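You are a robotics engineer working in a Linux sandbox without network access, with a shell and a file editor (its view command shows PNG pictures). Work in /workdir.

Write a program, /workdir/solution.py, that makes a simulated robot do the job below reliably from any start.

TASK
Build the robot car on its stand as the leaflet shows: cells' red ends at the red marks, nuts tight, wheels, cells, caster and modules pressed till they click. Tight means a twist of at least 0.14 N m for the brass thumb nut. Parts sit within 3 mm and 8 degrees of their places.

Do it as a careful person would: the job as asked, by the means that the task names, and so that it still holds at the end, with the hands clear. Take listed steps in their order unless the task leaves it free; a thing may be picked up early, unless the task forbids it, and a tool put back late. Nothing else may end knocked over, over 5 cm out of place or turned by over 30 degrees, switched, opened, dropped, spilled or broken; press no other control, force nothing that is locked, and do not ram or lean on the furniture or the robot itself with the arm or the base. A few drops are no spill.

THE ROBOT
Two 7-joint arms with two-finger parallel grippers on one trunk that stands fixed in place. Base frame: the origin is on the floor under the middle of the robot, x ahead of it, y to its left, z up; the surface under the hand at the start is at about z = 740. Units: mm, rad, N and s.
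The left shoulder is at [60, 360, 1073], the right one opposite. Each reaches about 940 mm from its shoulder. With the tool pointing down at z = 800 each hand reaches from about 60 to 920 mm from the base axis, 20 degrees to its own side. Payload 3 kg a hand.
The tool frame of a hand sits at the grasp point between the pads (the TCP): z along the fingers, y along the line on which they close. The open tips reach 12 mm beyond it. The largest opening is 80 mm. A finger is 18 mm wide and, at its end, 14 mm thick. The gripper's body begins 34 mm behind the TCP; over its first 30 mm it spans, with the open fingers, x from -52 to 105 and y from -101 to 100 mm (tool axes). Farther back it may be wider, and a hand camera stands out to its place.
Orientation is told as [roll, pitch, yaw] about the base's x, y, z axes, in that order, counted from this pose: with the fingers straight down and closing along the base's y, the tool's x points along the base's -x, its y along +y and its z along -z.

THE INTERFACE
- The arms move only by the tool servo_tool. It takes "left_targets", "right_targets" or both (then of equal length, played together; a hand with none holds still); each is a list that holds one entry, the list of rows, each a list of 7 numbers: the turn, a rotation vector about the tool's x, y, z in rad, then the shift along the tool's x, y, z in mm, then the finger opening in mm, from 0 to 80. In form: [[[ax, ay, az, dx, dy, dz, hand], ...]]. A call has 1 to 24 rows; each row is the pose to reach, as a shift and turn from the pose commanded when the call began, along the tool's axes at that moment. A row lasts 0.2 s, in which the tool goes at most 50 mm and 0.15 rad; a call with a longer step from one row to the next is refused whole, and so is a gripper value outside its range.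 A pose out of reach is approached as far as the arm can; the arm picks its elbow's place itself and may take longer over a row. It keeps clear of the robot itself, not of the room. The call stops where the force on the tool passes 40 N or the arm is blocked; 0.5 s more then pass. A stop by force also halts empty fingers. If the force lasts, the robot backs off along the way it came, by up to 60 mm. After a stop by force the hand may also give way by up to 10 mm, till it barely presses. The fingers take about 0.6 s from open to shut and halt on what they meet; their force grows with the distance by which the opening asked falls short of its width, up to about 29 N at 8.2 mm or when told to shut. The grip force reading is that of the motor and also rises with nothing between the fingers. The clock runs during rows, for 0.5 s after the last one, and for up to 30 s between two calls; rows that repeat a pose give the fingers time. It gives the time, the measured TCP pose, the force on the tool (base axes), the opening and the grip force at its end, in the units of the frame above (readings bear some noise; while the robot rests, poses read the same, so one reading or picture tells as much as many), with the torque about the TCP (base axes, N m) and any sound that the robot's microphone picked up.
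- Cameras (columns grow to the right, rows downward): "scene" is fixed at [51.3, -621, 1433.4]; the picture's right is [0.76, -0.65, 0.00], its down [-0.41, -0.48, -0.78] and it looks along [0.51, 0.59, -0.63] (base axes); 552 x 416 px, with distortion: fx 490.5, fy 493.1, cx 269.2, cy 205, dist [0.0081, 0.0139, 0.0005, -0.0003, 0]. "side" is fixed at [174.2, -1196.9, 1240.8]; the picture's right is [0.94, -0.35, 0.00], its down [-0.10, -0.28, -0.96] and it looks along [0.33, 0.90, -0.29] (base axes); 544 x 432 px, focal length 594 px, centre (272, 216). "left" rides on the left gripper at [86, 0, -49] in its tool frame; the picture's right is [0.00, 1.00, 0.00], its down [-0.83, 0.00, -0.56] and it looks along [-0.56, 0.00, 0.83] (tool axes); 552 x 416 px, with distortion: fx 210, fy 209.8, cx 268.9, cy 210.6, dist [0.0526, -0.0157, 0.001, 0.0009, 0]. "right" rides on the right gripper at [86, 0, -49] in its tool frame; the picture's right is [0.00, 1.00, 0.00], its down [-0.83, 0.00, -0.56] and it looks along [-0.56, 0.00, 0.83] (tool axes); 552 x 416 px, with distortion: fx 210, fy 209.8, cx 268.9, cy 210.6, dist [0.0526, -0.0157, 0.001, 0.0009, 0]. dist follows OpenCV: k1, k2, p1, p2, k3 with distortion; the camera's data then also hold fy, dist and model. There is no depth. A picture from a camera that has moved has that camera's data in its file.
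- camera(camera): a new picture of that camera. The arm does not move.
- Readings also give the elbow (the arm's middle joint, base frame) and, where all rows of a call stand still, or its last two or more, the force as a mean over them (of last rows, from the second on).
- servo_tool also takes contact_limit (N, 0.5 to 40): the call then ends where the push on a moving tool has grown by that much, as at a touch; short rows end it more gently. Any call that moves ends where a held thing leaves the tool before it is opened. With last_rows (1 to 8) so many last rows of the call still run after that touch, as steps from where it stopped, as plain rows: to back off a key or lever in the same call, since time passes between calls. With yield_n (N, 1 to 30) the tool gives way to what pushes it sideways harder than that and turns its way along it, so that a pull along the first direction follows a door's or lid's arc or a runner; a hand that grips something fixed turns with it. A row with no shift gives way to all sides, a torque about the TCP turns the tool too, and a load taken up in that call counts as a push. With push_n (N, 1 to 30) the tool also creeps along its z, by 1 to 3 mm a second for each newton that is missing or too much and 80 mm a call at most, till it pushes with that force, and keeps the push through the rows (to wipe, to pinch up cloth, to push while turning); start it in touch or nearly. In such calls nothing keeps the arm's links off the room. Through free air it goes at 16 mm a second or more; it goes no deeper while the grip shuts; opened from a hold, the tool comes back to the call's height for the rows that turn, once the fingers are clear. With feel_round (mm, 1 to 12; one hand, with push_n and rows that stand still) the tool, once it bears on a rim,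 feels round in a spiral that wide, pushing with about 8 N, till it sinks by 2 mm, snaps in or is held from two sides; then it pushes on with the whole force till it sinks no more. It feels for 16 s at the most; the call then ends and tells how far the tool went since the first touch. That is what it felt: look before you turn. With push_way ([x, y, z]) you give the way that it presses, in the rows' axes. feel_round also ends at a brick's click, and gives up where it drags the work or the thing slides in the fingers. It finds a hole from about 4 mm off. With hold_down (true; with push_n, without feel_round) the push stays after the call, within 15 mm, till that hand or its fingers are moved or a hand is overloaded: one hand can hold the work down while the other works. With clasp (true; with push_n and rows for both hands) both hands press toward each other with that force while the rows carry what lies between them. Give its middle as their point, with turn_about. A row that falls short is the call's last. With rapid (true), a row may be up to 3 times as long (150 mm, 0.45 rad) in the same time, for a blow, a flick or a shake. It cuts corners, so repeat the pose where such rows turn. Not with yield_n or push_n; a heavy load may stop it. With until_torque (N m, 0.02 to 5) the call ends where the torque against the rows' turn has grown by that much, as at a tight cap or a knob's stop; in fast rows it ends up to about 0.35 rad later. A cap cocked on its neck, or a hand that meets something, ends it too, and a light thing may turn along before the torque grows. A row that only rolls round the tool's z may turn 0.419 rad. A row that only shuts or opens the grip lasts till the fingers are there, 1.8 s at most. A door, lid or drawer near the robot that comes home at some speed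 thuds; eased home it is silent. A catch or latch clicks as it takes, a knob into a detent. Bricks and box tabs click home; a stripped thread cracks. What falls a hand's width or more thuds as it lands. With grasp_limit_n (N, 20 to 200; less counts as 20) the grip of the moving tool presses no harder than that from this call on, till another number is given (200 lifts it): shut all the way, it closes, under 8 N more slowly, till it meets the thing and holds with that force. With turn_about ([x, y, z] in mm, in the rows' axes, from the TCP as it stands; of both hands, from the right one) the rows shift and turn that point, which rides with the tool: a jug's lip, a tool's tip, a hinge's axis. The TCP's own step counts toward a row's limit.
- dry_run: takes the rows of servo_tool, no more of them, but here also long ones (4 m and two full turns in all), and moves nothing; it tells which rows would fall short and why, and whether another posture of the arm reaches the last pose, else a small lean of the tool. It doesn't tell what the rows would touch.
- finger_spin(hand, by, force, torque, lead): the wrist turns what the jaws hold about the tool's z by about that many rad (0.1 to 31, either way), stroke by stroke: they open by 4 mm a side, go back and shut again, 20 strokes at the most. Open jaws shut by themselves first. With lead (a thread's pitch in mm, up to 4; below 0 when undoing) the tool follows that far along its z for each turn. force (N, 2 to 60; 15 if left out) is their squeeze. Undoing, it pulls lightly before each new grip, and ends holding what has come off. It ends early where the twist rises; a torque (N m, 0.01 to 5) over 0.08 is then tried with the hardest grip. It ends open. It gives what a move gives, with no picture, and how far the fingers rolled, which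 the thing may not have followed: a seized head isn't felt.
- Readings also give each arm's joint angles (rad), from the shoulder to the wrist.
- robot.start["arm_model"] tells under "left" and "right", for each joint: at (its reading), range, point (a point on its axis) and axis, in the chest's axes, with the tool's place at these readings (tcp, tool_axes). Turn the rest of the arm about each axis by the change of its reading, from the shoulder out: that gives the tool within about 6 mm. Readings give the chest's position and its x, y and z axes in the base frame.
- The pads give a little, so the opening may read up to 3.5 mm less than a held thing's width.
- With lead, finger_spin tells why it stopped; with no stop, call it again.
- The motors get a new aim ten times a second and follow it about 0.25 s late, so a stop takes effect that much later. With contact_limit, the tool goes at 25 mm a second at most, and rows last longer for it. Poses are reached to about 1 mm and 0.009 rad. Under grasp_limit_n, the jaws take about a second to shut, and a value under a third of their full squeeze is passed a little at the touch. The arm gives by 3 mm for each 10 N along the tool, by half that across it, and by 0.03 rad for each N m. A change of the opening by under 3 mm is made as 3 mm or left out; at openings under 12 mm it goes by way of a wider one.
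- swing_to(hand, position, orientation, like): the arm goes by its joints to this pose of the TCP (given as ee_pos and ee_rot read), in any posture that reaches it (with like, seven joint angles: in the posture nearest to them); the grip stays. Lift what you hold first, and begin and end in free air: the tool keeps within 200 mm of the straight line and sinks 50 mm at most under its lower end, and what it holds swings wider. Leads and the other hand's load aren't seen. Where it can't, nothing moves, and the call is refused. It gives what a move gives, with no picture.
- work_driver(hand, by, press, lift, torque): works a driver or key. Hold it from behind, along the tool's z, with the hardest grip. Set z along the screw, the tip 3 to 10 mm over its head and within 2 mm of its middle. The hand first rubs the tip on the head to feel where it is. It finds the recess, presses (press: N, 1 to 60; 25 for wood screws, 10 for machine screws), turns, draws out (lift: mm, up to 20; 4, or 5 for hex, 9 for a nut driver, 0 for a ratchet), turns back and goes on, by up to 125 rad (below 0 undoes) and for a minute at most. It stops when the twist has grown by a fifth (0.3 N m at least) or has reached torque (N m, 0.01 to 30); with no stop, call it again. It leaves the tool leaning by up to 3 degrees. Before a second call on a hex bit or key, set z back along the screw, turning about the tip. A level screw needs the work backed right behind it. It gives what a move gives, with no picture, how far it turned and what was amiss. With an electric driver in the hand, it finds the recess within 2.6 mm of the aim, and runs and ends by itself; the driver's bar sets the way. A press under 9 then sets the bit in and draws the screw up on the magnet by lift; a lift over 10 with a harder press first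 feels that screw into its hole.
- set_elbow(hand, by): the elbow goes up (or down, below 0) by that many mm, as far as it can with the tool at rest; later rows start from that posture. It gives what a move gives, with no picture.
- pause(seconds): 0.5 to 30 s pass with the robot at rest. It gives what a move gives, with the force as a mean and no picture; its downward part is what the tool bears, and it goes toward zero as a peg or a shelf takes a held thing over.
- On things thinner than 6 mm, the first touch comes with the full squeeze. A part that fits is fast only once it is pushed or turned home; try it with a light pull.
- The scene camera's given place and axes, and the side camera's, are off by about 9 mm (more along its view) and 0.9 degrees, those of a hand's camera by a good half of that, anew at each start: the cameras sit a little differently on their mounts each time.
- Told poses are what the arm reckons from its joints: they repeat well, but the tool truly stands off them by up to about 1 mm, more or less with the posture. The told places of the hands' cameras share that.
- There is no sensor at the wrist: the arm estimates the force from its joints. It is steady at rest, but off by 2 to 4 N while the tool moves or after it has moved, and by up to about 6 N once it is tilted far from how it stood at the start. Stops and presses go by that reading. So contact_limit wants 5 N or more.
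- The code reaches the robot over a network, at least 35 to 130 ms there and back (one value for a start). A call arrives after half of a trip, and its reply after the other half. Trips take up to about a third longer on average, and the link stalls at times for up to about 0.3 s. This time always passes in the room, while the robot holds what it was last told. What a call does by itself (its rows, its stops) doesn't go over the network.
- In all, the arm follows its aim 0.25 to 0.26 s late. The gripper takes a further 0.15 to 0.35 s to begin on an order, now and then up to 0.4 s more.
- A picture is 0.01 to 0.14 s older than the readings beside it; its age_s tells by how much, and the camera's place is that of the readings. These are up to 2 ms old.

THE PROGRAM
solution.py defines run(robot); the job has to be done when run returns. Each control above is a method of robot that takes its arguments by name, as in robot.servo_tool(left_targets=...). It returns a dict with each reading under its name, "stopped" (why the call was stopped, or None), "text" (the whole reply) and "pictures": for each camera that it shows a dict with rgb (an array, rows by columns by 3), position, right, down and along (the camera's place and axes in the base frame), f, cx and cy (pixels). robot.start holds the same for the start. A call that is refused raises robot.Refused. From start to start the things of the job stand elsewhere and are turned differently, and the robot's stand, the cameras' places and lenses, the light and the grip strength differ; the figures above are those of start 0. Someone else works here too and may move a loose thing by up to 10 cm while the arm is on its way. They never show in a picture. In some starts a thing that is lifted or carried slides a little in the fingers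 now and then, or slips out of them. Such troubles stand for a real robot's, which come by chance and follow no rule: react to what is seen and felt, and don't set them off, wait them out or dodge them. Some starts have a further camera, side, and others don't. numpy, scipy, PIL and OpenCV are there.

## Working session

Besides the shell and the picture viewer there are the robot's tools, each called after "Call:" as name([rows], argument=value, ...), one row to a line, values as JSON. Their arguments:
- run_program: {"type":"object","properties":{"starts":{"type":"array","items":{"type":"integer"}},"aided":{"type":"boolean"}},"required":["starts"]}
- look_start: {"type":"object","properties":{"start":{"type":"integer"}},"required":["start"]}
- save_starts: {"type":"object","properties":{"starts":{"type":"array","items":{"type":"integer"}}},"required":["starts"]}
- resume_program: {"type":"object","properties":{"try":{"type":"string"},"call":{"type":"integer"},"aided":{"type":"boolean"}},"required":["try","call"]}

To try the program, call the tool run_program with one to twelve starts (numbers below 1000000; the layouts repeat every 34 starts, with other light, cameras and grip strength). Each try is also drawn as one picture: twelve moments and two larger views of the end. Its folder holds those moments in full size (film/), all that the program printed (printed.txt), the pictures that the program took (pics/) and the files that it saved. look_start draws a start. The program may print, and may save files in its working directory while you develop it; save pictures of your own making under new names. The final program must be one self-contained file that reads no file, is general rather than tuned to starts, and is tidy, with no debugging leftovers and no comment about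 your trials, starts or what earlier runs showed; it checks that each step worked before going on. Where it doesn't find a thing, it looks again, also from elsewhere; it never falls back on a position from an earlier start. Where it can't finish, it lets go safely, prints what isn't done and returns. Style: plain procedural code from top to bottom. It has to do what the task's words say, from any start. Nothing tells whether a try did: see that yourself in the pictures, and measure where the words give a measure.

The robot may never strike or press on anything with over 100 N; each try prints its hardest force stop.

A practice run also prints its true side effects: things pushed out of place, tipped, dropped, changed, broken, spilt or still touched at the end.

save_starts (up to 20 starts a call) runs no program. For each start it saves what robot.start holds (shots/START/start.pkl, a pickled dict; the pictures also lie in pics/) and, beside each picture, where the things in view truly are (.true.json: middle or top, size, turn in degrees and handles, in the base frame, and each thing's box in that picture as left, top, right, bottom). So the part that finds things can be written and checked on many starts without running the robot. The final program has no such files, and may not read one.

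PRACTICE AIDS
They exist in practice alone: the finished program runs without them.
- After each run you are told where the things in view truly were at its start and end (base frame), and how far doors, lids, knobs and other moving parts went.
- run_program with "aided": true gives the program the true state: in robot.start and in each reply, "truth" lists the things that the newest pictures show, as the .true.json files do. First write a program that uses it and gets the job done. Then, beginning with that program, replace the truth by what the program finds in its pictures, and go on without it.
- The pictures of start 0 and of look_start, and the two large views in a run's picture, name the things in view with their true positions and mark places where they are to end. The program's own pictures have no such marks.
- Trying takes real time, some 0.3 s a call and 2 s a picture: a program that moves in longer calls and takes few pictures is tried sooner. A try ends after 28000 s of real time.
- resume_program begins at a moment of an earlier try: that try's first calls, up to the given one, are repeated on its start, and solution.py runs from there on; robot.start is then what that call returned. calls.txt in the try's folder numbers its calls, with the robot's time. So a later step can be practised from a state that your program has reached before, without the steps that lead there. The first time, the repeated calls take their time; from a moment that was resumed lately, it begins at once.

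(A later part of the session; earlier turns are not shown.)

```bash
cd /workdir; ls; wc -l src/* dev/*.py; cat /tmp/mon.txt | tail -5
```

```text
dev
pics
runs
shots
solution.py
src
start0
tab.py
tab2.py
v
Models final in src/b_models.py. Finger model + nominal mount N gives camera mount to .3mm/.2deg (needs good init; sigma>3 diverges). Told camera vs told tool differ ~1mm in base frame.
  124 src/a_geom.py
   97 src/b_models.py
  153 src/c_render.py
   30 dev/base0.py
   58 dev/exp1.py
   31 dev/exp2.py
   22 dev/geo.py
   61 dev/kin0.py
   85 dev/pm.py
   10 dev/sheet.py
   12 dev/t1.py
   17 dev/t2.py
   23 dev/t3.py
   27 dev/t4.py
   14 dev/t5.py
   13 dev/t6.py
   13 dev/t7.py
  111 dev/vt.py
    4 dev/zoom.py
  905 total
05:56:35 313 2 0.05 0.18 0.26 1/128 2787
05:56:45 300 2 0.04 0.17 0.25 2/128 2796
05:56:55 291 2 0.04 0.16 0.25 2/128 2805
05:57:05 284 2 0.03 0.16 0.25 2/128 2814
05:57:15 283 2 0.03 0.15 0.24 2/128 2823
```

```bash
cd /workdir; cat src/a_geom.py src/b_models.py
```

```text
import itertools

import cv2
import numpy as np
from scipy.spatial import ConvexHull
from scipy.spatial.transform import Rotation

TABLE = 740.0
X, Y, Z = np.eye(3)


# ---------------------------------------------------------------- poses

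def frame(place=(0, 0, 0), turn=(0, 0, 0)):
    """A 4 x 4 pose from a place and a rotation (matrix or rotation vector)."""
    pose = np.eye(4)
    pose[:3, :3] = turn if np.ndim(turn) == 2 else cv2.Rodrigues(np.array(turn, float))[0]
    pose[:3, 3] = place
    return pose


def shift(x=0.0, y=0.0, z=0.0):
    return frame((x, y, z))


def spin(axis, degrees):
    return frame(turn=np.radians(degrees) * np.asarray(axis, float))


def inverse(pose):
    return frame(-pose[:3, :3].T @ pose[:3, 3], pose[:3, :3].T)


def carry(pose, points):
    return np.asarray(points) @ pose[:3, :3].T + pose[:3, 3]


def turn_of(pose):
    return Rotation.from_matrix(pose[:3, :3]).as_rotvec()


def heading(vector):
    return float(np.degrees(np.arctan2(vector[1], vector[0])))


def length(vector):
    return float(np.linalg.norm(vector))


def cross_matrix(v):
    return np.array([[0, -v[2], v[1]], [v[2], 0, -v[0]], [-v[1], v[0], 0.0]])


def adjoint(pose):
    """Maps a small move (shift, turn) from a pose's own axes to its parent's."""
    turn = pose[:3, :3]
    return np.block([[turn, cross_matrix(pose[:3, 3]) @ turn], [np.zeros((3, 3)), turn]])


# ---------------------------------------------------------------- convex solids

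def solid(normals, reach, faces, low, high, colour):
    normals = np.array(normals, float)
    size = np.linalg.norm(normals, axis=1)
    return {"normals": normals / size[:, None], "reach": np.array(reach) / size, "faces": np.array(faces),
            "corners": np.array(list(itertools.product(*zip(low, high))), float), "colour": np.array(colour, float)}


def box(xs, ys, zs, colour, bevel=0.0, cuts=()):
    """A box. All edges may be bevelled; a cut (normal, depth) chamfers one edge."""
    low, high = np.sort([xs, ys, zs]).T
    normals = [X, Y, Z, -X, -Y, -Z]
    depths = [0.0] * 6
    if bevel:
        cuts = [(a + b, bevel) for a, b in itertools.combinations(normals, 2) if a @ b == 0]
    for normal, depth in cuts:
        normals.append(np.array(normal, float))
        depths.append(depth)
    reach = [np.maximum(n * low, n * high).sum() - d for n, d in zip(normals, depths)]
    return solid(normals, reach, range(len(normals)), low, high, colour)


def lathe(profile, colour, sides=20, smooth=False):
    """A convex body of revolution about z, from (radius, z) pairs going upward."""
    angles = np.arange(sides) * 2 * np.pi / sides
    fit = (2 + np.cos(np.pi / sides)) / 3
    normals, reach, faces = [-Z, Z], [-profile[0][1], profile[-1][1]], [0, 1]
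    for k, ((r0, z0), (r1, z1)) in enumerate(zip(profile, profile[1:])):
        normals += [(np.cos(a) * (z1 - z0), np.sin(a) * (z1 - z0), (r0 - r1) * fit) for a in angles]
        reach += [(r0 * (z1 - z0) + z0 * (r0 - r1)) * fit] * sides
        faces += [2 if smooth else 2 + k] * sides
    r = max(radius for radius, _ in profile)
    return solid(normals, reach, faces, (-r, -r, profile[0][1]), (r, r, profile[-1][1]), colour)


def rod(radius, z0, z1, colour, sides=20):
    return lathe([(radius, z0), (radius, z1)], colour, sides)


def ball(radius, colour):
    angles = np.radians(np.linspace(-80, 80, 7))
    return lathe(list(zip(radius * 1.015 * np.cos(angles), radius * 1.015 * np.sin(angles))), colour, 14, True)


def placed(pose, body):
    normals = body["normals"] @ pose[:3, :3].T
    return dict(body, normals=normals, reach=body["reach"] + normals @ pose[:3, 3], corners=carry(pose, body["corners"]))


def socket(x, y, half_x, half_y, wall, z0, z1, colour, chamfer):
    """Four walls round a pocket, chamfered on the inside."""
    walls = []
    for s in (1, -1):
        walls.append(box((x + s * half_x, x + s * (half_x + wall)), (y - half_y - wall, y + half_y + wall), (z0, z1),
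                         colour, cuts=[((-s, 0, 1), chamfer)]))
        walls.append(box((x - half_x - wall, x + half_x + wall), (y + s * half_y, y + s * (half_y + wall)), (z0, z1),
                         colour, cuts=[((0, -s, 1), chamfer)]))
    return walls



def hull(points, colour):
    planes = np.unique(ConvexHull(points).equations.round(4), axis=0)
    return dict(solid(planes[:, :3], -planes[:, 3], range(len(planes)), (0, 0, 0), (0, 0, 0), colour), corners=np.array(points, float))


# ---------------------------------------------------------------- the things
# A part's axes are the car's once it is fitted: x to the rear, y to the robot's left, z up.
# The car's origin lies on the chassis plate, midway between its studs. Colours are told against the table's.

BLACK, WHITE, SILVER, WOOD = (0.22, 0.24, 0.27), (1.1, 1.16, 1.22), (0.95, 1.0, 1.08), (1.0, 0.76, 0.48)
RED, ORANGE, YELLOW, BRASS = (0.95, 0.24, 0.24), (1.2, 0.55, 0.24), (1.15, 0.98, 0.16), (0.8, 0.6, 0.13)
GREEN, TEAL, PURPLE = (0.15, 0.45, 0.27), (0.2, 0.78, 0.74), (0.55, 0.36, 0.85)
NAVY, BLUE = (0.25, 0.36, 0.95), (0.26, 0.52, 0.98)
ALONG_X, ALONG_Y = spin(Y, 90), spin(X, -90)
PLATE, POST, DECK = 26.6, 22.9, 3.6


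def chassis_model():
    model = [box((-107.7, 60.5), (-51.7, 51.7), (-2.4, 0), BLUE), placed(shift(-86.9), rod(9.7, -1, 0.03, BLACK, 24)),
             box((-29, 41.3), (-25.1, 25.1), (0, 0.3), BLACK), box((-29, 41.3), (-2.3, 2.3), (0, 9.75), BLACK)]
    model += socket(6.15, 0, 32.2, 22.2, 3, 0, 9.8, BLACK, 0.8)
    for s in (1, -1):
        model += [box((50 * s - 5.25, 50 * s + 5.25), (-19.7, 19.7), (0, POST), BLUE),
                  placed(shift(50 * s), lathe([(2.3, POST), (2.3, 38.8), (1.5, 40.3)], SILVER, 12, True)),
                  box((-107.7, -22.3), (51.7 * s, 49.6 * s), (0, 9.1), BLUE), box((29, 37), (51.7 * s, 49.15 * s), (0, 8.4), BLUE),
                  box((-21.8, -9.8), (11.2 * s, 13.8 * s), (0, 0.4), RED), box((-17.1, -14.5), (6.5 * s, 18.5 * s), (0, 0.41), RED),
                  box((-33.25, -29.1), (4.5 * s, 20.5 * s), (0, 9.65), RED)]
        for end, d in ((-22.3, 1), (46.7, -1)):
            legs = (end + 0.05 * d, end + 8.6 * d)
            model += [box((end, end + 2.55 * d), (26.85 * s, 51.7 * s), (0, 18.1), BLUE, cuts=[((d, 0, 1), 1.3)]),
                      box(legs, (26.85 * s, 29.4 * s), (0, 18.1), BLUE, cuts=[((0, s, 1), 1.3)]),
                      box(legs, (51.7 * s, 49.15 * s), (0, 18.1), BLUE, cuts=[((0, -s, 1), 1.3)])]
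        model += [box((-116.1, -109.6), (22.7 * s, 38.3 * s), (-PLATE, 1.5), WOOD), box((62.2, 68.8), (22.7 * s, 38.3 * s), (-PLATE, 1.5), WOOD),
                  box((-61.8, -34.3), (52.3 * s, 60.4 * s), (-PLATE, 1.5), WOOD), box((-109.5, 62.1), (22.7 * s, 37.9 * s), (-PLATE, -2.6), WOOD),
                  box((-60.5, -34.6), (60.4 * s, 85.9 * s), (-PLATE, 2 - PLATE), SILVER)]
    return model


def deck_model():
    model = [box((-108.5, 60.5), (-29, 29), (0, DECK), WHITE), box((-19.2, 38.4), (-52.2, 52.2), (0.01, DECK - 0.01), WHITE)]
    model += [placed(shift(x), rod(2.85, 1, DECK + 0.03, BLACK, 16)) for x in (-50, 50)]
    for end, d in ((-35.8, 1), (35, -1)):
        model.append(box((end, end + 2 * d), (-29, 29), (DECK, 7.6), WHITE))
        model += [box((end + 0.05 * d, end + 10.5 * d), (29 * s, 27 * s), (DECK, 7.6), WHITE) for s in (1, -1)]
    for x, y, half_x, half_y in ((-78.7, 0, 6.2, 11.7), (-99.3, 19.8, 6.2, 6.2), (-99.3, -19.8, 6.2, 6.2),
                                 (-3.3, 39.9, 9.15, 5.15), (-3.3, -39.9, 7.2, 7.2)):
        model += socket(x, y, half_x, half_y, 2.05, DECK, 9, BLACK, 1.2)
    return model


def motor_model(side):
    return [box((-4.8, 31.9), (-9.5, 9.5), (0, 22.4), YELLOW, 1.5), box((-16.1, -5.1), (-8.4, 8.4), (0.9, 21.5), YELLOW, 2),
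            box((-27.7, -16.3), (-8.3, 8.3), (1.2, 21.2), SILVER, 3), box((-31.9, -28.4), (-9.3, 9.3), (0, 22.4), BLACK, 0.6),
            placed(shift(21.05, 0, 11.2) @ spin(X, -90 * side), rod(2.55, 9.5, 23.5, WHITE, 12))]


def wheel_model():
    face = [rod(21.7, 18, 19.3, WHITE, 30), rod(19.9, 18, 19.35, BLACK, 30), rod(6, 18, 19.6, RED)]
    spokes = [placed(spin(Z, 72 * k), box((3, 20.5), (-2, 2), (18, 19.4), WHITE)) for k in range(5)]
    return [rod(28.85, 0, 19.2, BLACK, 30)] + face + spokes


def finger_models(opening):
    def slab(rows, colour):
        return hull([(s * x, opening / 2 + y, z) for x, ys, z in rows for y in ys for s in (1, -1)], colour)

    finger = [slab([(8.7, (0, 9.4), -5.45), (8.7, (0, 9.4), 9.3), (5.7, (0, 9.4), 12.3)], BLACK),
              slab([(8.9, (9.4, 14.05), -5.8), (8.9, (9.4, 14.05), 9.3), (5.9, (9.4, 14.05), 12.3)], WHITE),
              slab([(8.9, (7.95, 15.55), -5.8), (10.15, (17.7, 25.4), -22.75)], WHITE),
              box((-10.15, 10.15), (opening / 2 + 11.8, opening / 2 + 25.4), (-42, -22.8), WHITE)]
    return finger + [placed(spin(Z, 180), body) for body in finger]


MODELS = {
    "chassis": chassis_model(),
    "deck": deck_model(),
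    "left motor": motor_model(1),
    "right motor": motor_model(-1),
    "wheel": wheel_model(),
    "caster": [rod(13.9, 0, 2.9, WHITE, 24), lathe([(8.95, 2.9), (8.95, 15.6), (8, 16.6)], WHITE),
               lathe([(7.4, -12.5), (9.35, -10.5), (9.35, 0)], WHITE), placed(shift(z=-12), ball(6.7, SILVER))],
    "cell": [placed(ALONG_X, body) for body in (rod(8.9, -22.4, 32, TEAL), rod(8.9, -31.2, -22.4, RED), rod(3, -32.6, -31.2, SILVER, 12))],
    "nut": [rod(10.65, 3.8, 14, BRASS), rod(6.55, 0, 3.8, BRASS), rod(2.75, 13, 14.05, BLACK, 12)],
    "servo": [box((-6, 6), (-11.45, 11.45), (0, 22.7), NAVY, 0.4), box((-5.9, 5.9), (-15.5, 15.5), (16, 17.9), NAVY),
              rod(5.25, 22.7, 26.8, WHITE), box((-8.3, 8.3), (-10.5, 10.5), (26.9, 29), WHITE)]
             + socket(0, 0, 6.25, 8.4, 2.25, 26.8, 33.9, WHITE, 1.3),
    "controller": [box((-33.3, 33.3), (-26.3, 26.3), (0, 4.1), BLACK), box((-33.3, 33.3), (-26.3, 26.3), (4.1, 6), GREEN),
                   box((20.1, 32.8), (-0.3, 11.8), (6, 13.5), SILVER, 0.5), placed(shift(27.1, -14.1), rod(2.7, 6, 12.5, NAVY, 12)),
                   placed(shift(-5.9) @ spin(Z, 45), box((-6, 6), (-6, 6), (6, 7.2), BLACK))]
                  + socket(-6, 22, 21.3, 2.25, 2.1, 6, 14.3, BLACK, 1.2) + socket(-6, -22, 13.3, 2.25, 2.1, 6, 14.3, BLACK, 1.2),
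    "driver": [box((-24, 24), (-25.8, 25.8), (7.9, 9.4), RED), box((-21, 21), (20, 24), (0, 7.9), BLACK),
               box((-13, 13), (-24, -20), (0, 7.9), BLACK), box((-7.6, 12.1), (-10.1, 10.1), (9.4, 13.4), BLACK)]
              + [box((-7.65, 12.15), (y - 0.73, y + 0.73), (9.4, 25.3), BLACK) for y in np.linspace(-10.1, 10.1, 6)]
              + [box((-22.7, -14.6), (9.5 * s, 20.4 * s), (9.4, 18.5), BLUE, 0.5) for s in (1, -1)],
    "radio": [box((-8.8, 8.8), (-5, 5), (0, 7), BLACK), box((-9, 9), (-0.7, 0.7), (7, 32.8), PURPLE), box((-6.9, 6.9), (-3.15, 3.15), (9.3, 22.8), SILVER)],
    "buzzer": [box((-6.9, 6.9), (-6.9, 6.9), (0, 6.9), BLACK), lathe([(6.8, 6.9), (6.8, 18), (5.8, 18.95)], BLACK), rod(5.25, 18, 19.05, WHITE)],
    "lamp": [box((-5.95, 5.95), (-5.95, 5.95), (0, 20.9), ORANGE, 0.4), placed(shift(-6.75, 0, 14.45), ball(4.55, WHITE))],
    "sonar": [box((-5.8, 5.8), (-7.9, 7.9), (0, 8), BLACK), box((3.6, 5.3), (-22.45, 22.45), (8, 28.9), BLUE)]
             + [placed(shift(0, y, 18.4) @ ALONG_X, rod(8, -8.3, 3.6, SILVER)) for y in (13, -13)],
}
```

```bash
cd /workdir; cat src/c_render.py; cat dev/base0.py dev/kin0.py dev/exp2.py
```

```text
# ---------------------------------------------------------------- drawing models into pictures

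SUBPIXELS = np.array([(-0.375, -0.125), (0.125, -0.375), (0.375, 0.125), (-0.125, 0.375)])
LENSES = {}


def lens_of(picture):
    """The lens matrix, its distortion and the rays through four spots of each pixel."""
    matrix = np.array([[picture["f"], 0, picture["cx"]], [0, picture.get("fy", picture["f"]), picture["cy"]], [0, 0, 1.0]])
    dist = np.array(picture.get("dist", np.zeros(5)), float)
    key = matrix.tobytes() + dist.tobytes()
    if key not in LENSES:
        rows, columns = picture["rgb"].shape[:2]
        spots = np.mgrid[:rows, :columns][::-1].transpose(1, 2, 0)[None] + SUBPIXELS[:, None, None]
        flat = cv2.undistortPoints(spots.reshape(-1, 1, 2), matrix, dist).reshape(4, rows, columns, 2)
        rays = np.stack([flat[..., 0], flat[..., 1], np.ones(flat.shape[:3])]).astype(np.float32)
        LENSES[key] = {"matrix": matrix, "dist": dist, "rays": rays, "size": np.array([columns, rows])}
    return LENSES[key]


def project(lens, points):
    """Pixels of points given in the camera's axes."""
    points = np.atleast_2d(points)
    flat = np.clip(points[:, :2] / np.maximum(points[:, 2:], 1.0), -1.6, 1.6)
    square = np.minimum((flat ** 2).sum(1, keepdims=True), 2.6)
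    k1, k2, p1, p2 = lens["dist"][:4]
    bent = flat * (1 + k1 * square + k2 * square ** 2 + 2 * flat @ [[p2], [p1]]) + square * [p2, p1]
    return bent * lens["matrix"].diagonal()[:2] + lens["matrix"][:2, 2]


def window_of(lens, points, margin):
    """The part of the picture that holds these points: left, top, right, bottom."""
    pixels = project(lens, points)
    low = np.clip(pixels.min(0) - margin, 0, lens["size"])
    high = np.clip(pixels.max(0) + margin + 1, 0, lens["size"])
    return np.r_[low, high].astype(int)


def corners_of(model):
    return np.concatenate([body["corners"] for body in model])


def draw(lens, items, window, spots=4):
    """Ray-casts items (model, pose in the camera's axes). Gives each spot's face and nearness, and the faces."""
    rays = lens["rays"][:, :spots, window[1]:window[3], window[0]:window[2]]
    near = np.zeros(rays.shape[1:], np.float32)
    label = np.zeros(rays.shape[1:], np.int32)
    owners, colours = [-1], [np.ones(3)]
    for index, (model, pose) in enumerate(items):
        for body in model:
            faces = len(owners) + body["faces"]
            owners += [index] * (body["faces"][-1] + 1)
            colours += [body["colour"]] * (body["faces"][-1] + 1)
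            corners = carry(pose, body["corners"])
            bounds = window_of(lens, corners, 2 + 0.01 * (window[2] - window[0])) - np.tile(window[:2], 2)
            x0, y0, x1, y1 = np.clip(bounds, 0, np.tile(window[2:] - window[:2], 2))
            if x1 <= x0 or y1 <= y0 or corners[:, 2].max() < 5:
                continue
            turned = body["normals"] @ pose[:3, :3].T
            reach = body["reach"] + turned @ pose[:3, 3] + 1e-6
            front = reach < 0
            if not front.any():
                continue
            slopes = (turned / reach[:, None]).astype(np.float32)
            part = rays[:, :, y0:y1, x0:x1].reshape(3, -1)
            entries = slopes[front] @ part
            entry = entries.min(0)
            hit = np.flatnonzero(entry > np.maximum((slopes[~front] @ part).max(0), near[:, y0:y1, x0:x1].ravel()))
            where = np.unravel_index(hit, (spots, y1 - y0, x1 - x0))
            near[:, y0:y1, x0:x1][where] = entry[hit]
            label[:, y0:y1, x0:x1][where] = faces[front][entries[:, hit].argmin(0)]
    return {"label": label, "near": near, "owners": np.array(owners), "colours": np.array(colours, np.float32), "rays": rays}


def blur(image, sigma):
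    return cv2.GaussianBlur(image, (0, 0), sigma, borderType=cv2.BORDER_REPLICATE)


def paint(seen, drawing, sigma):
    """The drawing with each face in the colours that the picture has there."""
    label = drawing["label"]
    count = len(drawing["owners"])
    top, bottom = label.max(0).astype(np.float32), label.min(0).astype(np.float32)
    kernel = np.ones((3, 3), np.uint8)
    weight = np.where(cv2.dilate(top, kernel) == cv2.erode(bottom, kernel), 1, np.where(top == bottom, 0.15, 0.02))
    weighted = np.dstack([seen * weight[..., None], weight]).astype(np.float32)
    sums = np.stack([np.bincount(label.ravel(), np.tile(weighted[..., k].ravel(), len(label)), count) for k in range(4)], 1)
    sums /= len(label)
    kinds = np.unique(np.c_[drawing["owners"], drawing["colours"]], axis=0, return_inverse=True)[1].ravel()
    pooled = np.stack([np.bincount(kinds, sums[:, k]) for k in range(4)], 1)[kinds]
    pooled += 0.5 * np.c_[drawing["colours"] * np.median(seen, (0, 1)), np.ones(count)]
    means = (sums[:, :3] + 1.5 * pooled[:, :3] / pooled[:, 3:]) / (sums[:, 3:] + 1.5)
    painted = np.zeros_like(seen)
    shares = np.bincount(label.ravel(), minlength=count)
    large = shares > 60 * len(label)
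    for plane in label:
        painted += np.where(large[:, None], 0, means).astype(np.float32)[plane] / len(label)
    for face in np.flatnonzero(large):
        cover = (label == face).mean(0, dtype=np.float32)
        x, y, w, h = cv2.boundingRect((cover > 0).astype(np.uint8))
        cover = cover[y:y + h, x:x + w, None]
        span = 2 * int(1.3 * sigma) + 1
        local = cv2.blur(cv2.blur(weighted[y:y + h, x:x + w] * cover, (span, span)), (span, span))
        painted[y:y + h, x:x + w] += cover * (local[..., :3] + 0.01 * means[face]) / (local[..., 3:] + 0.01)
    return painted, means


def edge_terms(view, items, count, sigma):
    """Compares the first items with the picture along their edges.

    For each it gives the normal equations of a small move in the camera's axes, and how well its edges agree.
    """
    lens = view["lens"]
    points = np.concatenate([carry(pose, corners_of(model)) for model, pose in items[:count]])
    window = window_of(lens, points, 6 + 4 * sigma)
    if min(window[2:] - window[:2]) < 8:
        return [(np.zeros((6, 6)), np.zeros(6), 0.0, 0.0)] * count
    seen = view["rgb"][window[1]:window[3], window[0]:window[2]]
    drawing = draw(lens, items, window, 4 if sigma < 1.5 else 1)
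    painted = blur(paint(seen, drawing, 3 + 2 * sigma)[0], 0.75)
    seen_band, model_band = (blur(image, sigma) - blur(image, 2 * sigma + 1) for image in (seen, painted))
    slope_x, slope_y = (cv2.Sobel(model_band, -1, dx, 1 - dx, scale=0.125) for dx in (1, 0))
    slopes = [slope_x, slope_y]
    seen_slopes = [cv2.Sobel(seen_band, -1, dx, 1 - dx, scale=0.125) for dx in (1, 0)]
    reach = 1.5 + sigma
    model_power = blur(sum((s * s).sum(2) for s in slopes), reach)
    seen_power = blur(sum((s * s).sum(2) for s in seen_slopes), reach)
    common = blur(sum((a * b).sum(2) for a, b in zip(slopes, seen_slopes)), reach)
    floor = (1.6 / sigma) ** 2
    agreement = common / np.sqrt((model_power + 0.1 * floor) * (seen_power + 0.1 * floor))
    weight = np.clip(0.4 + 0.6 * agreement, 0.15, 1) ** 2 / (0.5 * (model_power + seen_power) + floor)

    kernel = np.ones((2 * int(1.5 + sigma) + 1,) * 2, np.uint8)
    owner = drawing["owners"][drawing["label"][0]]
    nearest = cv2.dilate(drawing["near"][0], kernel)
    faces = drawing["label"][0].astype(np.float32)
    usable = (cv2.dilate(faces, kernel) != cv2.erode(faces, kernel)) & view["open"][window[1]:window[3], window[0]:window[2]]
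    terms = []
    for index in range(count):
        own = cv2.dilate(np.where(owner == index, drawing["near"][0], 0), kernel)
        at = np.nonzero(usable & (own > 0) & (own >= nearest))
        x, y, w = drawing["rays"][0, 0][at], drawing["rays"][1, 0][at], own[at]
        zero = np.zeros_like(w)
        flow_x = lens["matrix"][0, 0] * np.stack([w, zero, -x * w, -x * y, 1 + x * x, -y], 1)
        flow_y = lens["matrix"][1, 1] * np.stack([zero, w, -y * w, -1 - y * y, x * y, x], 1)
        rows = -(slope_x[at][:, :, None] * flow_x[:, None] + slope_y[at][:, :, None] * flow_y[:, None]).astype(float)
        scaled = (rows * weight[at][:, None, None]).reshape(-1, 6)
        shown = model_power[at] / (model_power[at] + floor)
        terms.append((scaled.T @ rows.reshape(-1, 6), scaled.T @ (seen_band - model_band)[at].ravel(),
                      float((shown * agreement[at]).sum()), float(shown.sum())))
    return terms

import numpy as np, cv2, time, pickle, os
from scipy.spatial.transform import Rotation as Rot
R0=np.diag([-1.,1,-1])
def rot_of(rpy): return Rot.from_euler('xyz',rpy).as_matrix()@R0
def rpy_of(R): return Rot.from_matrix(R@R0).as_euler('xyz')
class S: pass
def init(robot):
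    S.robot=robot; S.r=robot.start; S.gap={h:80 for h in('left','right')}
def pose(h): return np.array(S.r[h+'_ee_pos']),rot_of(S.r[h+'_ee_rot'])
def move(h,p,R=None,gap=None,step=45,astep=0.14,hold=1,**kw):
    if gap is not None: S.gap[h]=gap
    while True:
        p0,Ra=pose(h)
        if R is None: R=Ra
        d=Ra.T@(np.array(p)-p0); a=Rot.from_matrix(Ra.T@R).as_rotvec()
        n=max(1,int(np.ceil(max(np.linalg.norm(d)/step,np.linalg.norm(a)/astep))))
        m=min(n,24-hold)
        rows=[list(a*(i+1)/n)+list(d*(i+1)/n)+[S.gap[h]] for i in range(m)]
        rows+=[rows[-1]]*hold
        S.r=S.robot.servo_tool(**{h+'_targets':[[list(map(float,r)) for r in rows]]},**kw)
        if m==n or S.r['stopped']: break
    if S.r['stopped']: print('STOP',S.r['stopped'])
    return S.r
def snap(c):
    r=S.robot.camera(camera=c); return r['pictures'][c]
CAMP=np.array([86.,0,-49]); CAMZ=np.array([-0.5625,0,0.8268])
def look(h,target,R,dist):
    c=np.array(target)-dist*R@CAMZ
    move(h,c-R@CAMP,R,hold=2)
    return snap(h)
def skew(v):
    return np.array([[0,-v[2],v[1]],[v[2],0,-v[0]],[-v[1],v[0],0.]])
def fk(h,q):
    m=S.robot.start['arm_model'][h] if 'arm_model' in S.robot.start else S.model[h]
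    R=np.eye(3);t=np.array([0,0,1073.]);ax=[];pt=[]
    for a,p,q0,qi in zip(np.array(m['axis']),np.array(m['point']),m['at'],q):
        a=a/np.linalg.norm(a)
        ax.append(R@a);pt.append(R@p+t);K=skew(a);d=qi-q0
        Ri=np.eye(3)+np.sin(d)*K+(1-np.cos(d))*K@K
        t=t+R@(p-Ri@p);R=R@Ri
    return R@np.array(m['tcp'])+t,R@np.array(m['tool_axes']).T,np.array(ax),np.array(pt)
def ik(h,p,R,q,margin=0.08,iters=60):
    m=S.robot.start['arm_model'][h];lo,hi=np.array(m['range']).T;lo=lo+margin;hi=hi-margin;lo[3]=0.55
    q=np.array(q,float)
    for i in range(iters):
        pc,Rc,ax,pt=fk(h,q)
        e=np.r_[(p-pc)/300,Rot.from_matrix(R@Rc.T).as_rotvec()]
        if np.abs(e).max()<1e-3: return q
        J=np.r_[np.cross(ax,pc-pt).T/300,ax.T]
        for k in range(2):
            dq=J.T@np.linalg.solve(J@J.T+1e-3*np.eye(6),e)
            bad=((q<=lo)&(dq<0))|((q>=hi)&(dq>0))
            if not bad.any():break
            J[:,bad]=0
        q=np.clip(q+dq*min(1,0.4/np.abs(dq).max()),lo,hi)
    return None
def seed(h,p,yaw):
    s=1 if h=='right' else -1
    az=np.arctan2(p[1]+360*s,p[0]-60)
    q7=(s*(az-yaw)+0.785+np.pi)%(2*np.pi)-np.pi-0.785
    return np.array([s*az,0.4,0,1.9,0,0.85,np.clip(q7,-3.5,1.95)])
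def swing(h,p,R,yaw):
    q=ik(h,np.array(p),R,seed(h,p,yaw))
    if q is None: return False
    try:
        S.r=S.robot.swing_to(hand=h,position=[float(v) for v in p],orientation=[float(v) for v in rpy_of(R)],like=[float(v) for v in q])
    except S.robot.Refused as e:
        print('refused',e); return False

    return True
def keep(name,h,cam=None):
    p=snap(cam or h); p['tool']=pose(h); p['q']=S.r[h+'_joint angles']; p['gap']=S.r[h+'_finger_gap']; p['hand']=h
    S.n=getattr(S,'n',0)+1
    pickle.dump(p,open(f'{S.n:03d}_{name}.pkl','wb'))
    return p
def orbit(h,name,t,views):
    s=1 if h=='right' else -1
    az=np.arctan2(t[1]+360*s,t[0]-60)
    for dy,pitch,dist in views:
        yaw=az+s*np.radians(dy);R=rot_of([0,np.radians(pitch),yaw])
        p=np.array(t)-dist*R@CAMZ-R@CAMP
        q=ik(h,p,R,seed(h,p,yaw))
        if q is None: print('no ik',name,dy,pitch); continue
        p0,Ra=pose(h)
        far=np.linalg.norm(p-p0)>130 or Rot.from_matrix(Ra.T@R).magnitude()>1.7
        if far:
            move(h,[p0[0],p0[1],max(p0[2],900)])
            if not swing(h,[p[0],p[1],max(p[2],900)],R,yaw): continue
        move(h,p,R,hold=2)
        pass
        keep(name,h)
def shoot(name,h,cam=None):
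    r=S.robot.camera(camera=cam or h);S.r=r;p=r['pictures'][cam or h];p['tool']=pose(h);p['q']=r[h+'_joint angles'];p['gap']=r[h+'_finger_gap'];p['hand']=h;p['t']=r['t']
    S.n=getattr(S,'n',0)+1;pickle.dump(p,open(f'{S.n:03d}_{name}.pkl','wb'));return p
def go(h,p,yaw,pitch=0):
    R=rot_of([0,np.radians(pitch),np.radians(yaw)]);q0=np.array(S.r[h+'_joint angles']);t0=S.r['t']
    if not swing(h,p,R,np.radians(yaw)): print('unreachable',h,p,yaw);return False
    q1=np.array(S.r[h+'_joint angles']);a=pose(h)[0];t1=S.r['t'];S.r=S.robot.pause(seconds=0.5)
    S.log.append((h,p,yaw,t1-t0,q0,q1,a-p,pose(h)[0]-p));return True
def blue(p):
    hsv=cv2.cvtColor(p['rgb'],cv2.COLOR_RGB2HSV);m=((abs(hsv[...,0].astype(int)-108)<9)&(hsv[...,1]>110)).astype(np.uint8);m[268:]=0
    m=cv2.morphologyEx(m,cv2.MORPH_CLOSE,np.ones((5,5),np.uint8));n,l,st,c=cv2.connectedComponentsWithStats(m);k=1+st[1:,4].argmax()
    v,u=np.nonzero(l==k);d=(u[:,None]-p['cx'])/210*p['right']+(v[:,None]-p['cy'])/210*p['down']+p['along']
    P=p['position']+d*((772-p['position'][2])/d[:,2:]);lo,hi=np.percentile(P,[1,99],axis=0);return np.array([lo[0]+85,(lo[1]+hi[1])/2,775])
def run(robot):
    init(robot);S.log=[];pickle.dump(robot.start,open('start.pkl','wb'))
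    go('left',[360,300,1020],0)
    go('right',[450,-130,960],0);shoot('survey','right')
    go('right',[450,-420,960],0);shoot('survey','right')
    go('right',[740,-420,960],0);shoot('survey','right')
    go('right',[700,-130,980],0,10);shoot('survey','right')
    go('right',[580,0,980],0,10);c=blue(shoot('survey','right'));print(c)
    for h,s in (('right',1),('left',-1)):
        if h=='left':
            go('right',[360,-360,1020],0)
            for p,yaw,pitch in (([450,280,960],0,0),([700,260,980],0,10),([600,280,940],70,0)):
                go(h,p,yaw,pitch);shoot('survey',h)
        for yaw,pitch,d in ((0,0,175),(-70,0,170),(80,10,165),(20,-20,170)):
            R=rot_of([0,np.radians(pitch),np.radians(s*yaw)]);p=c-d*R@CAMZ-R@CAMP
            if go(h,p,s*yaw,pitch): shoot('chassis',h)
    go('left',[360,300,1020],0);shoot('scene','left','scene')
    pickle.dump(S.log,open('log.pk','wb'))
```

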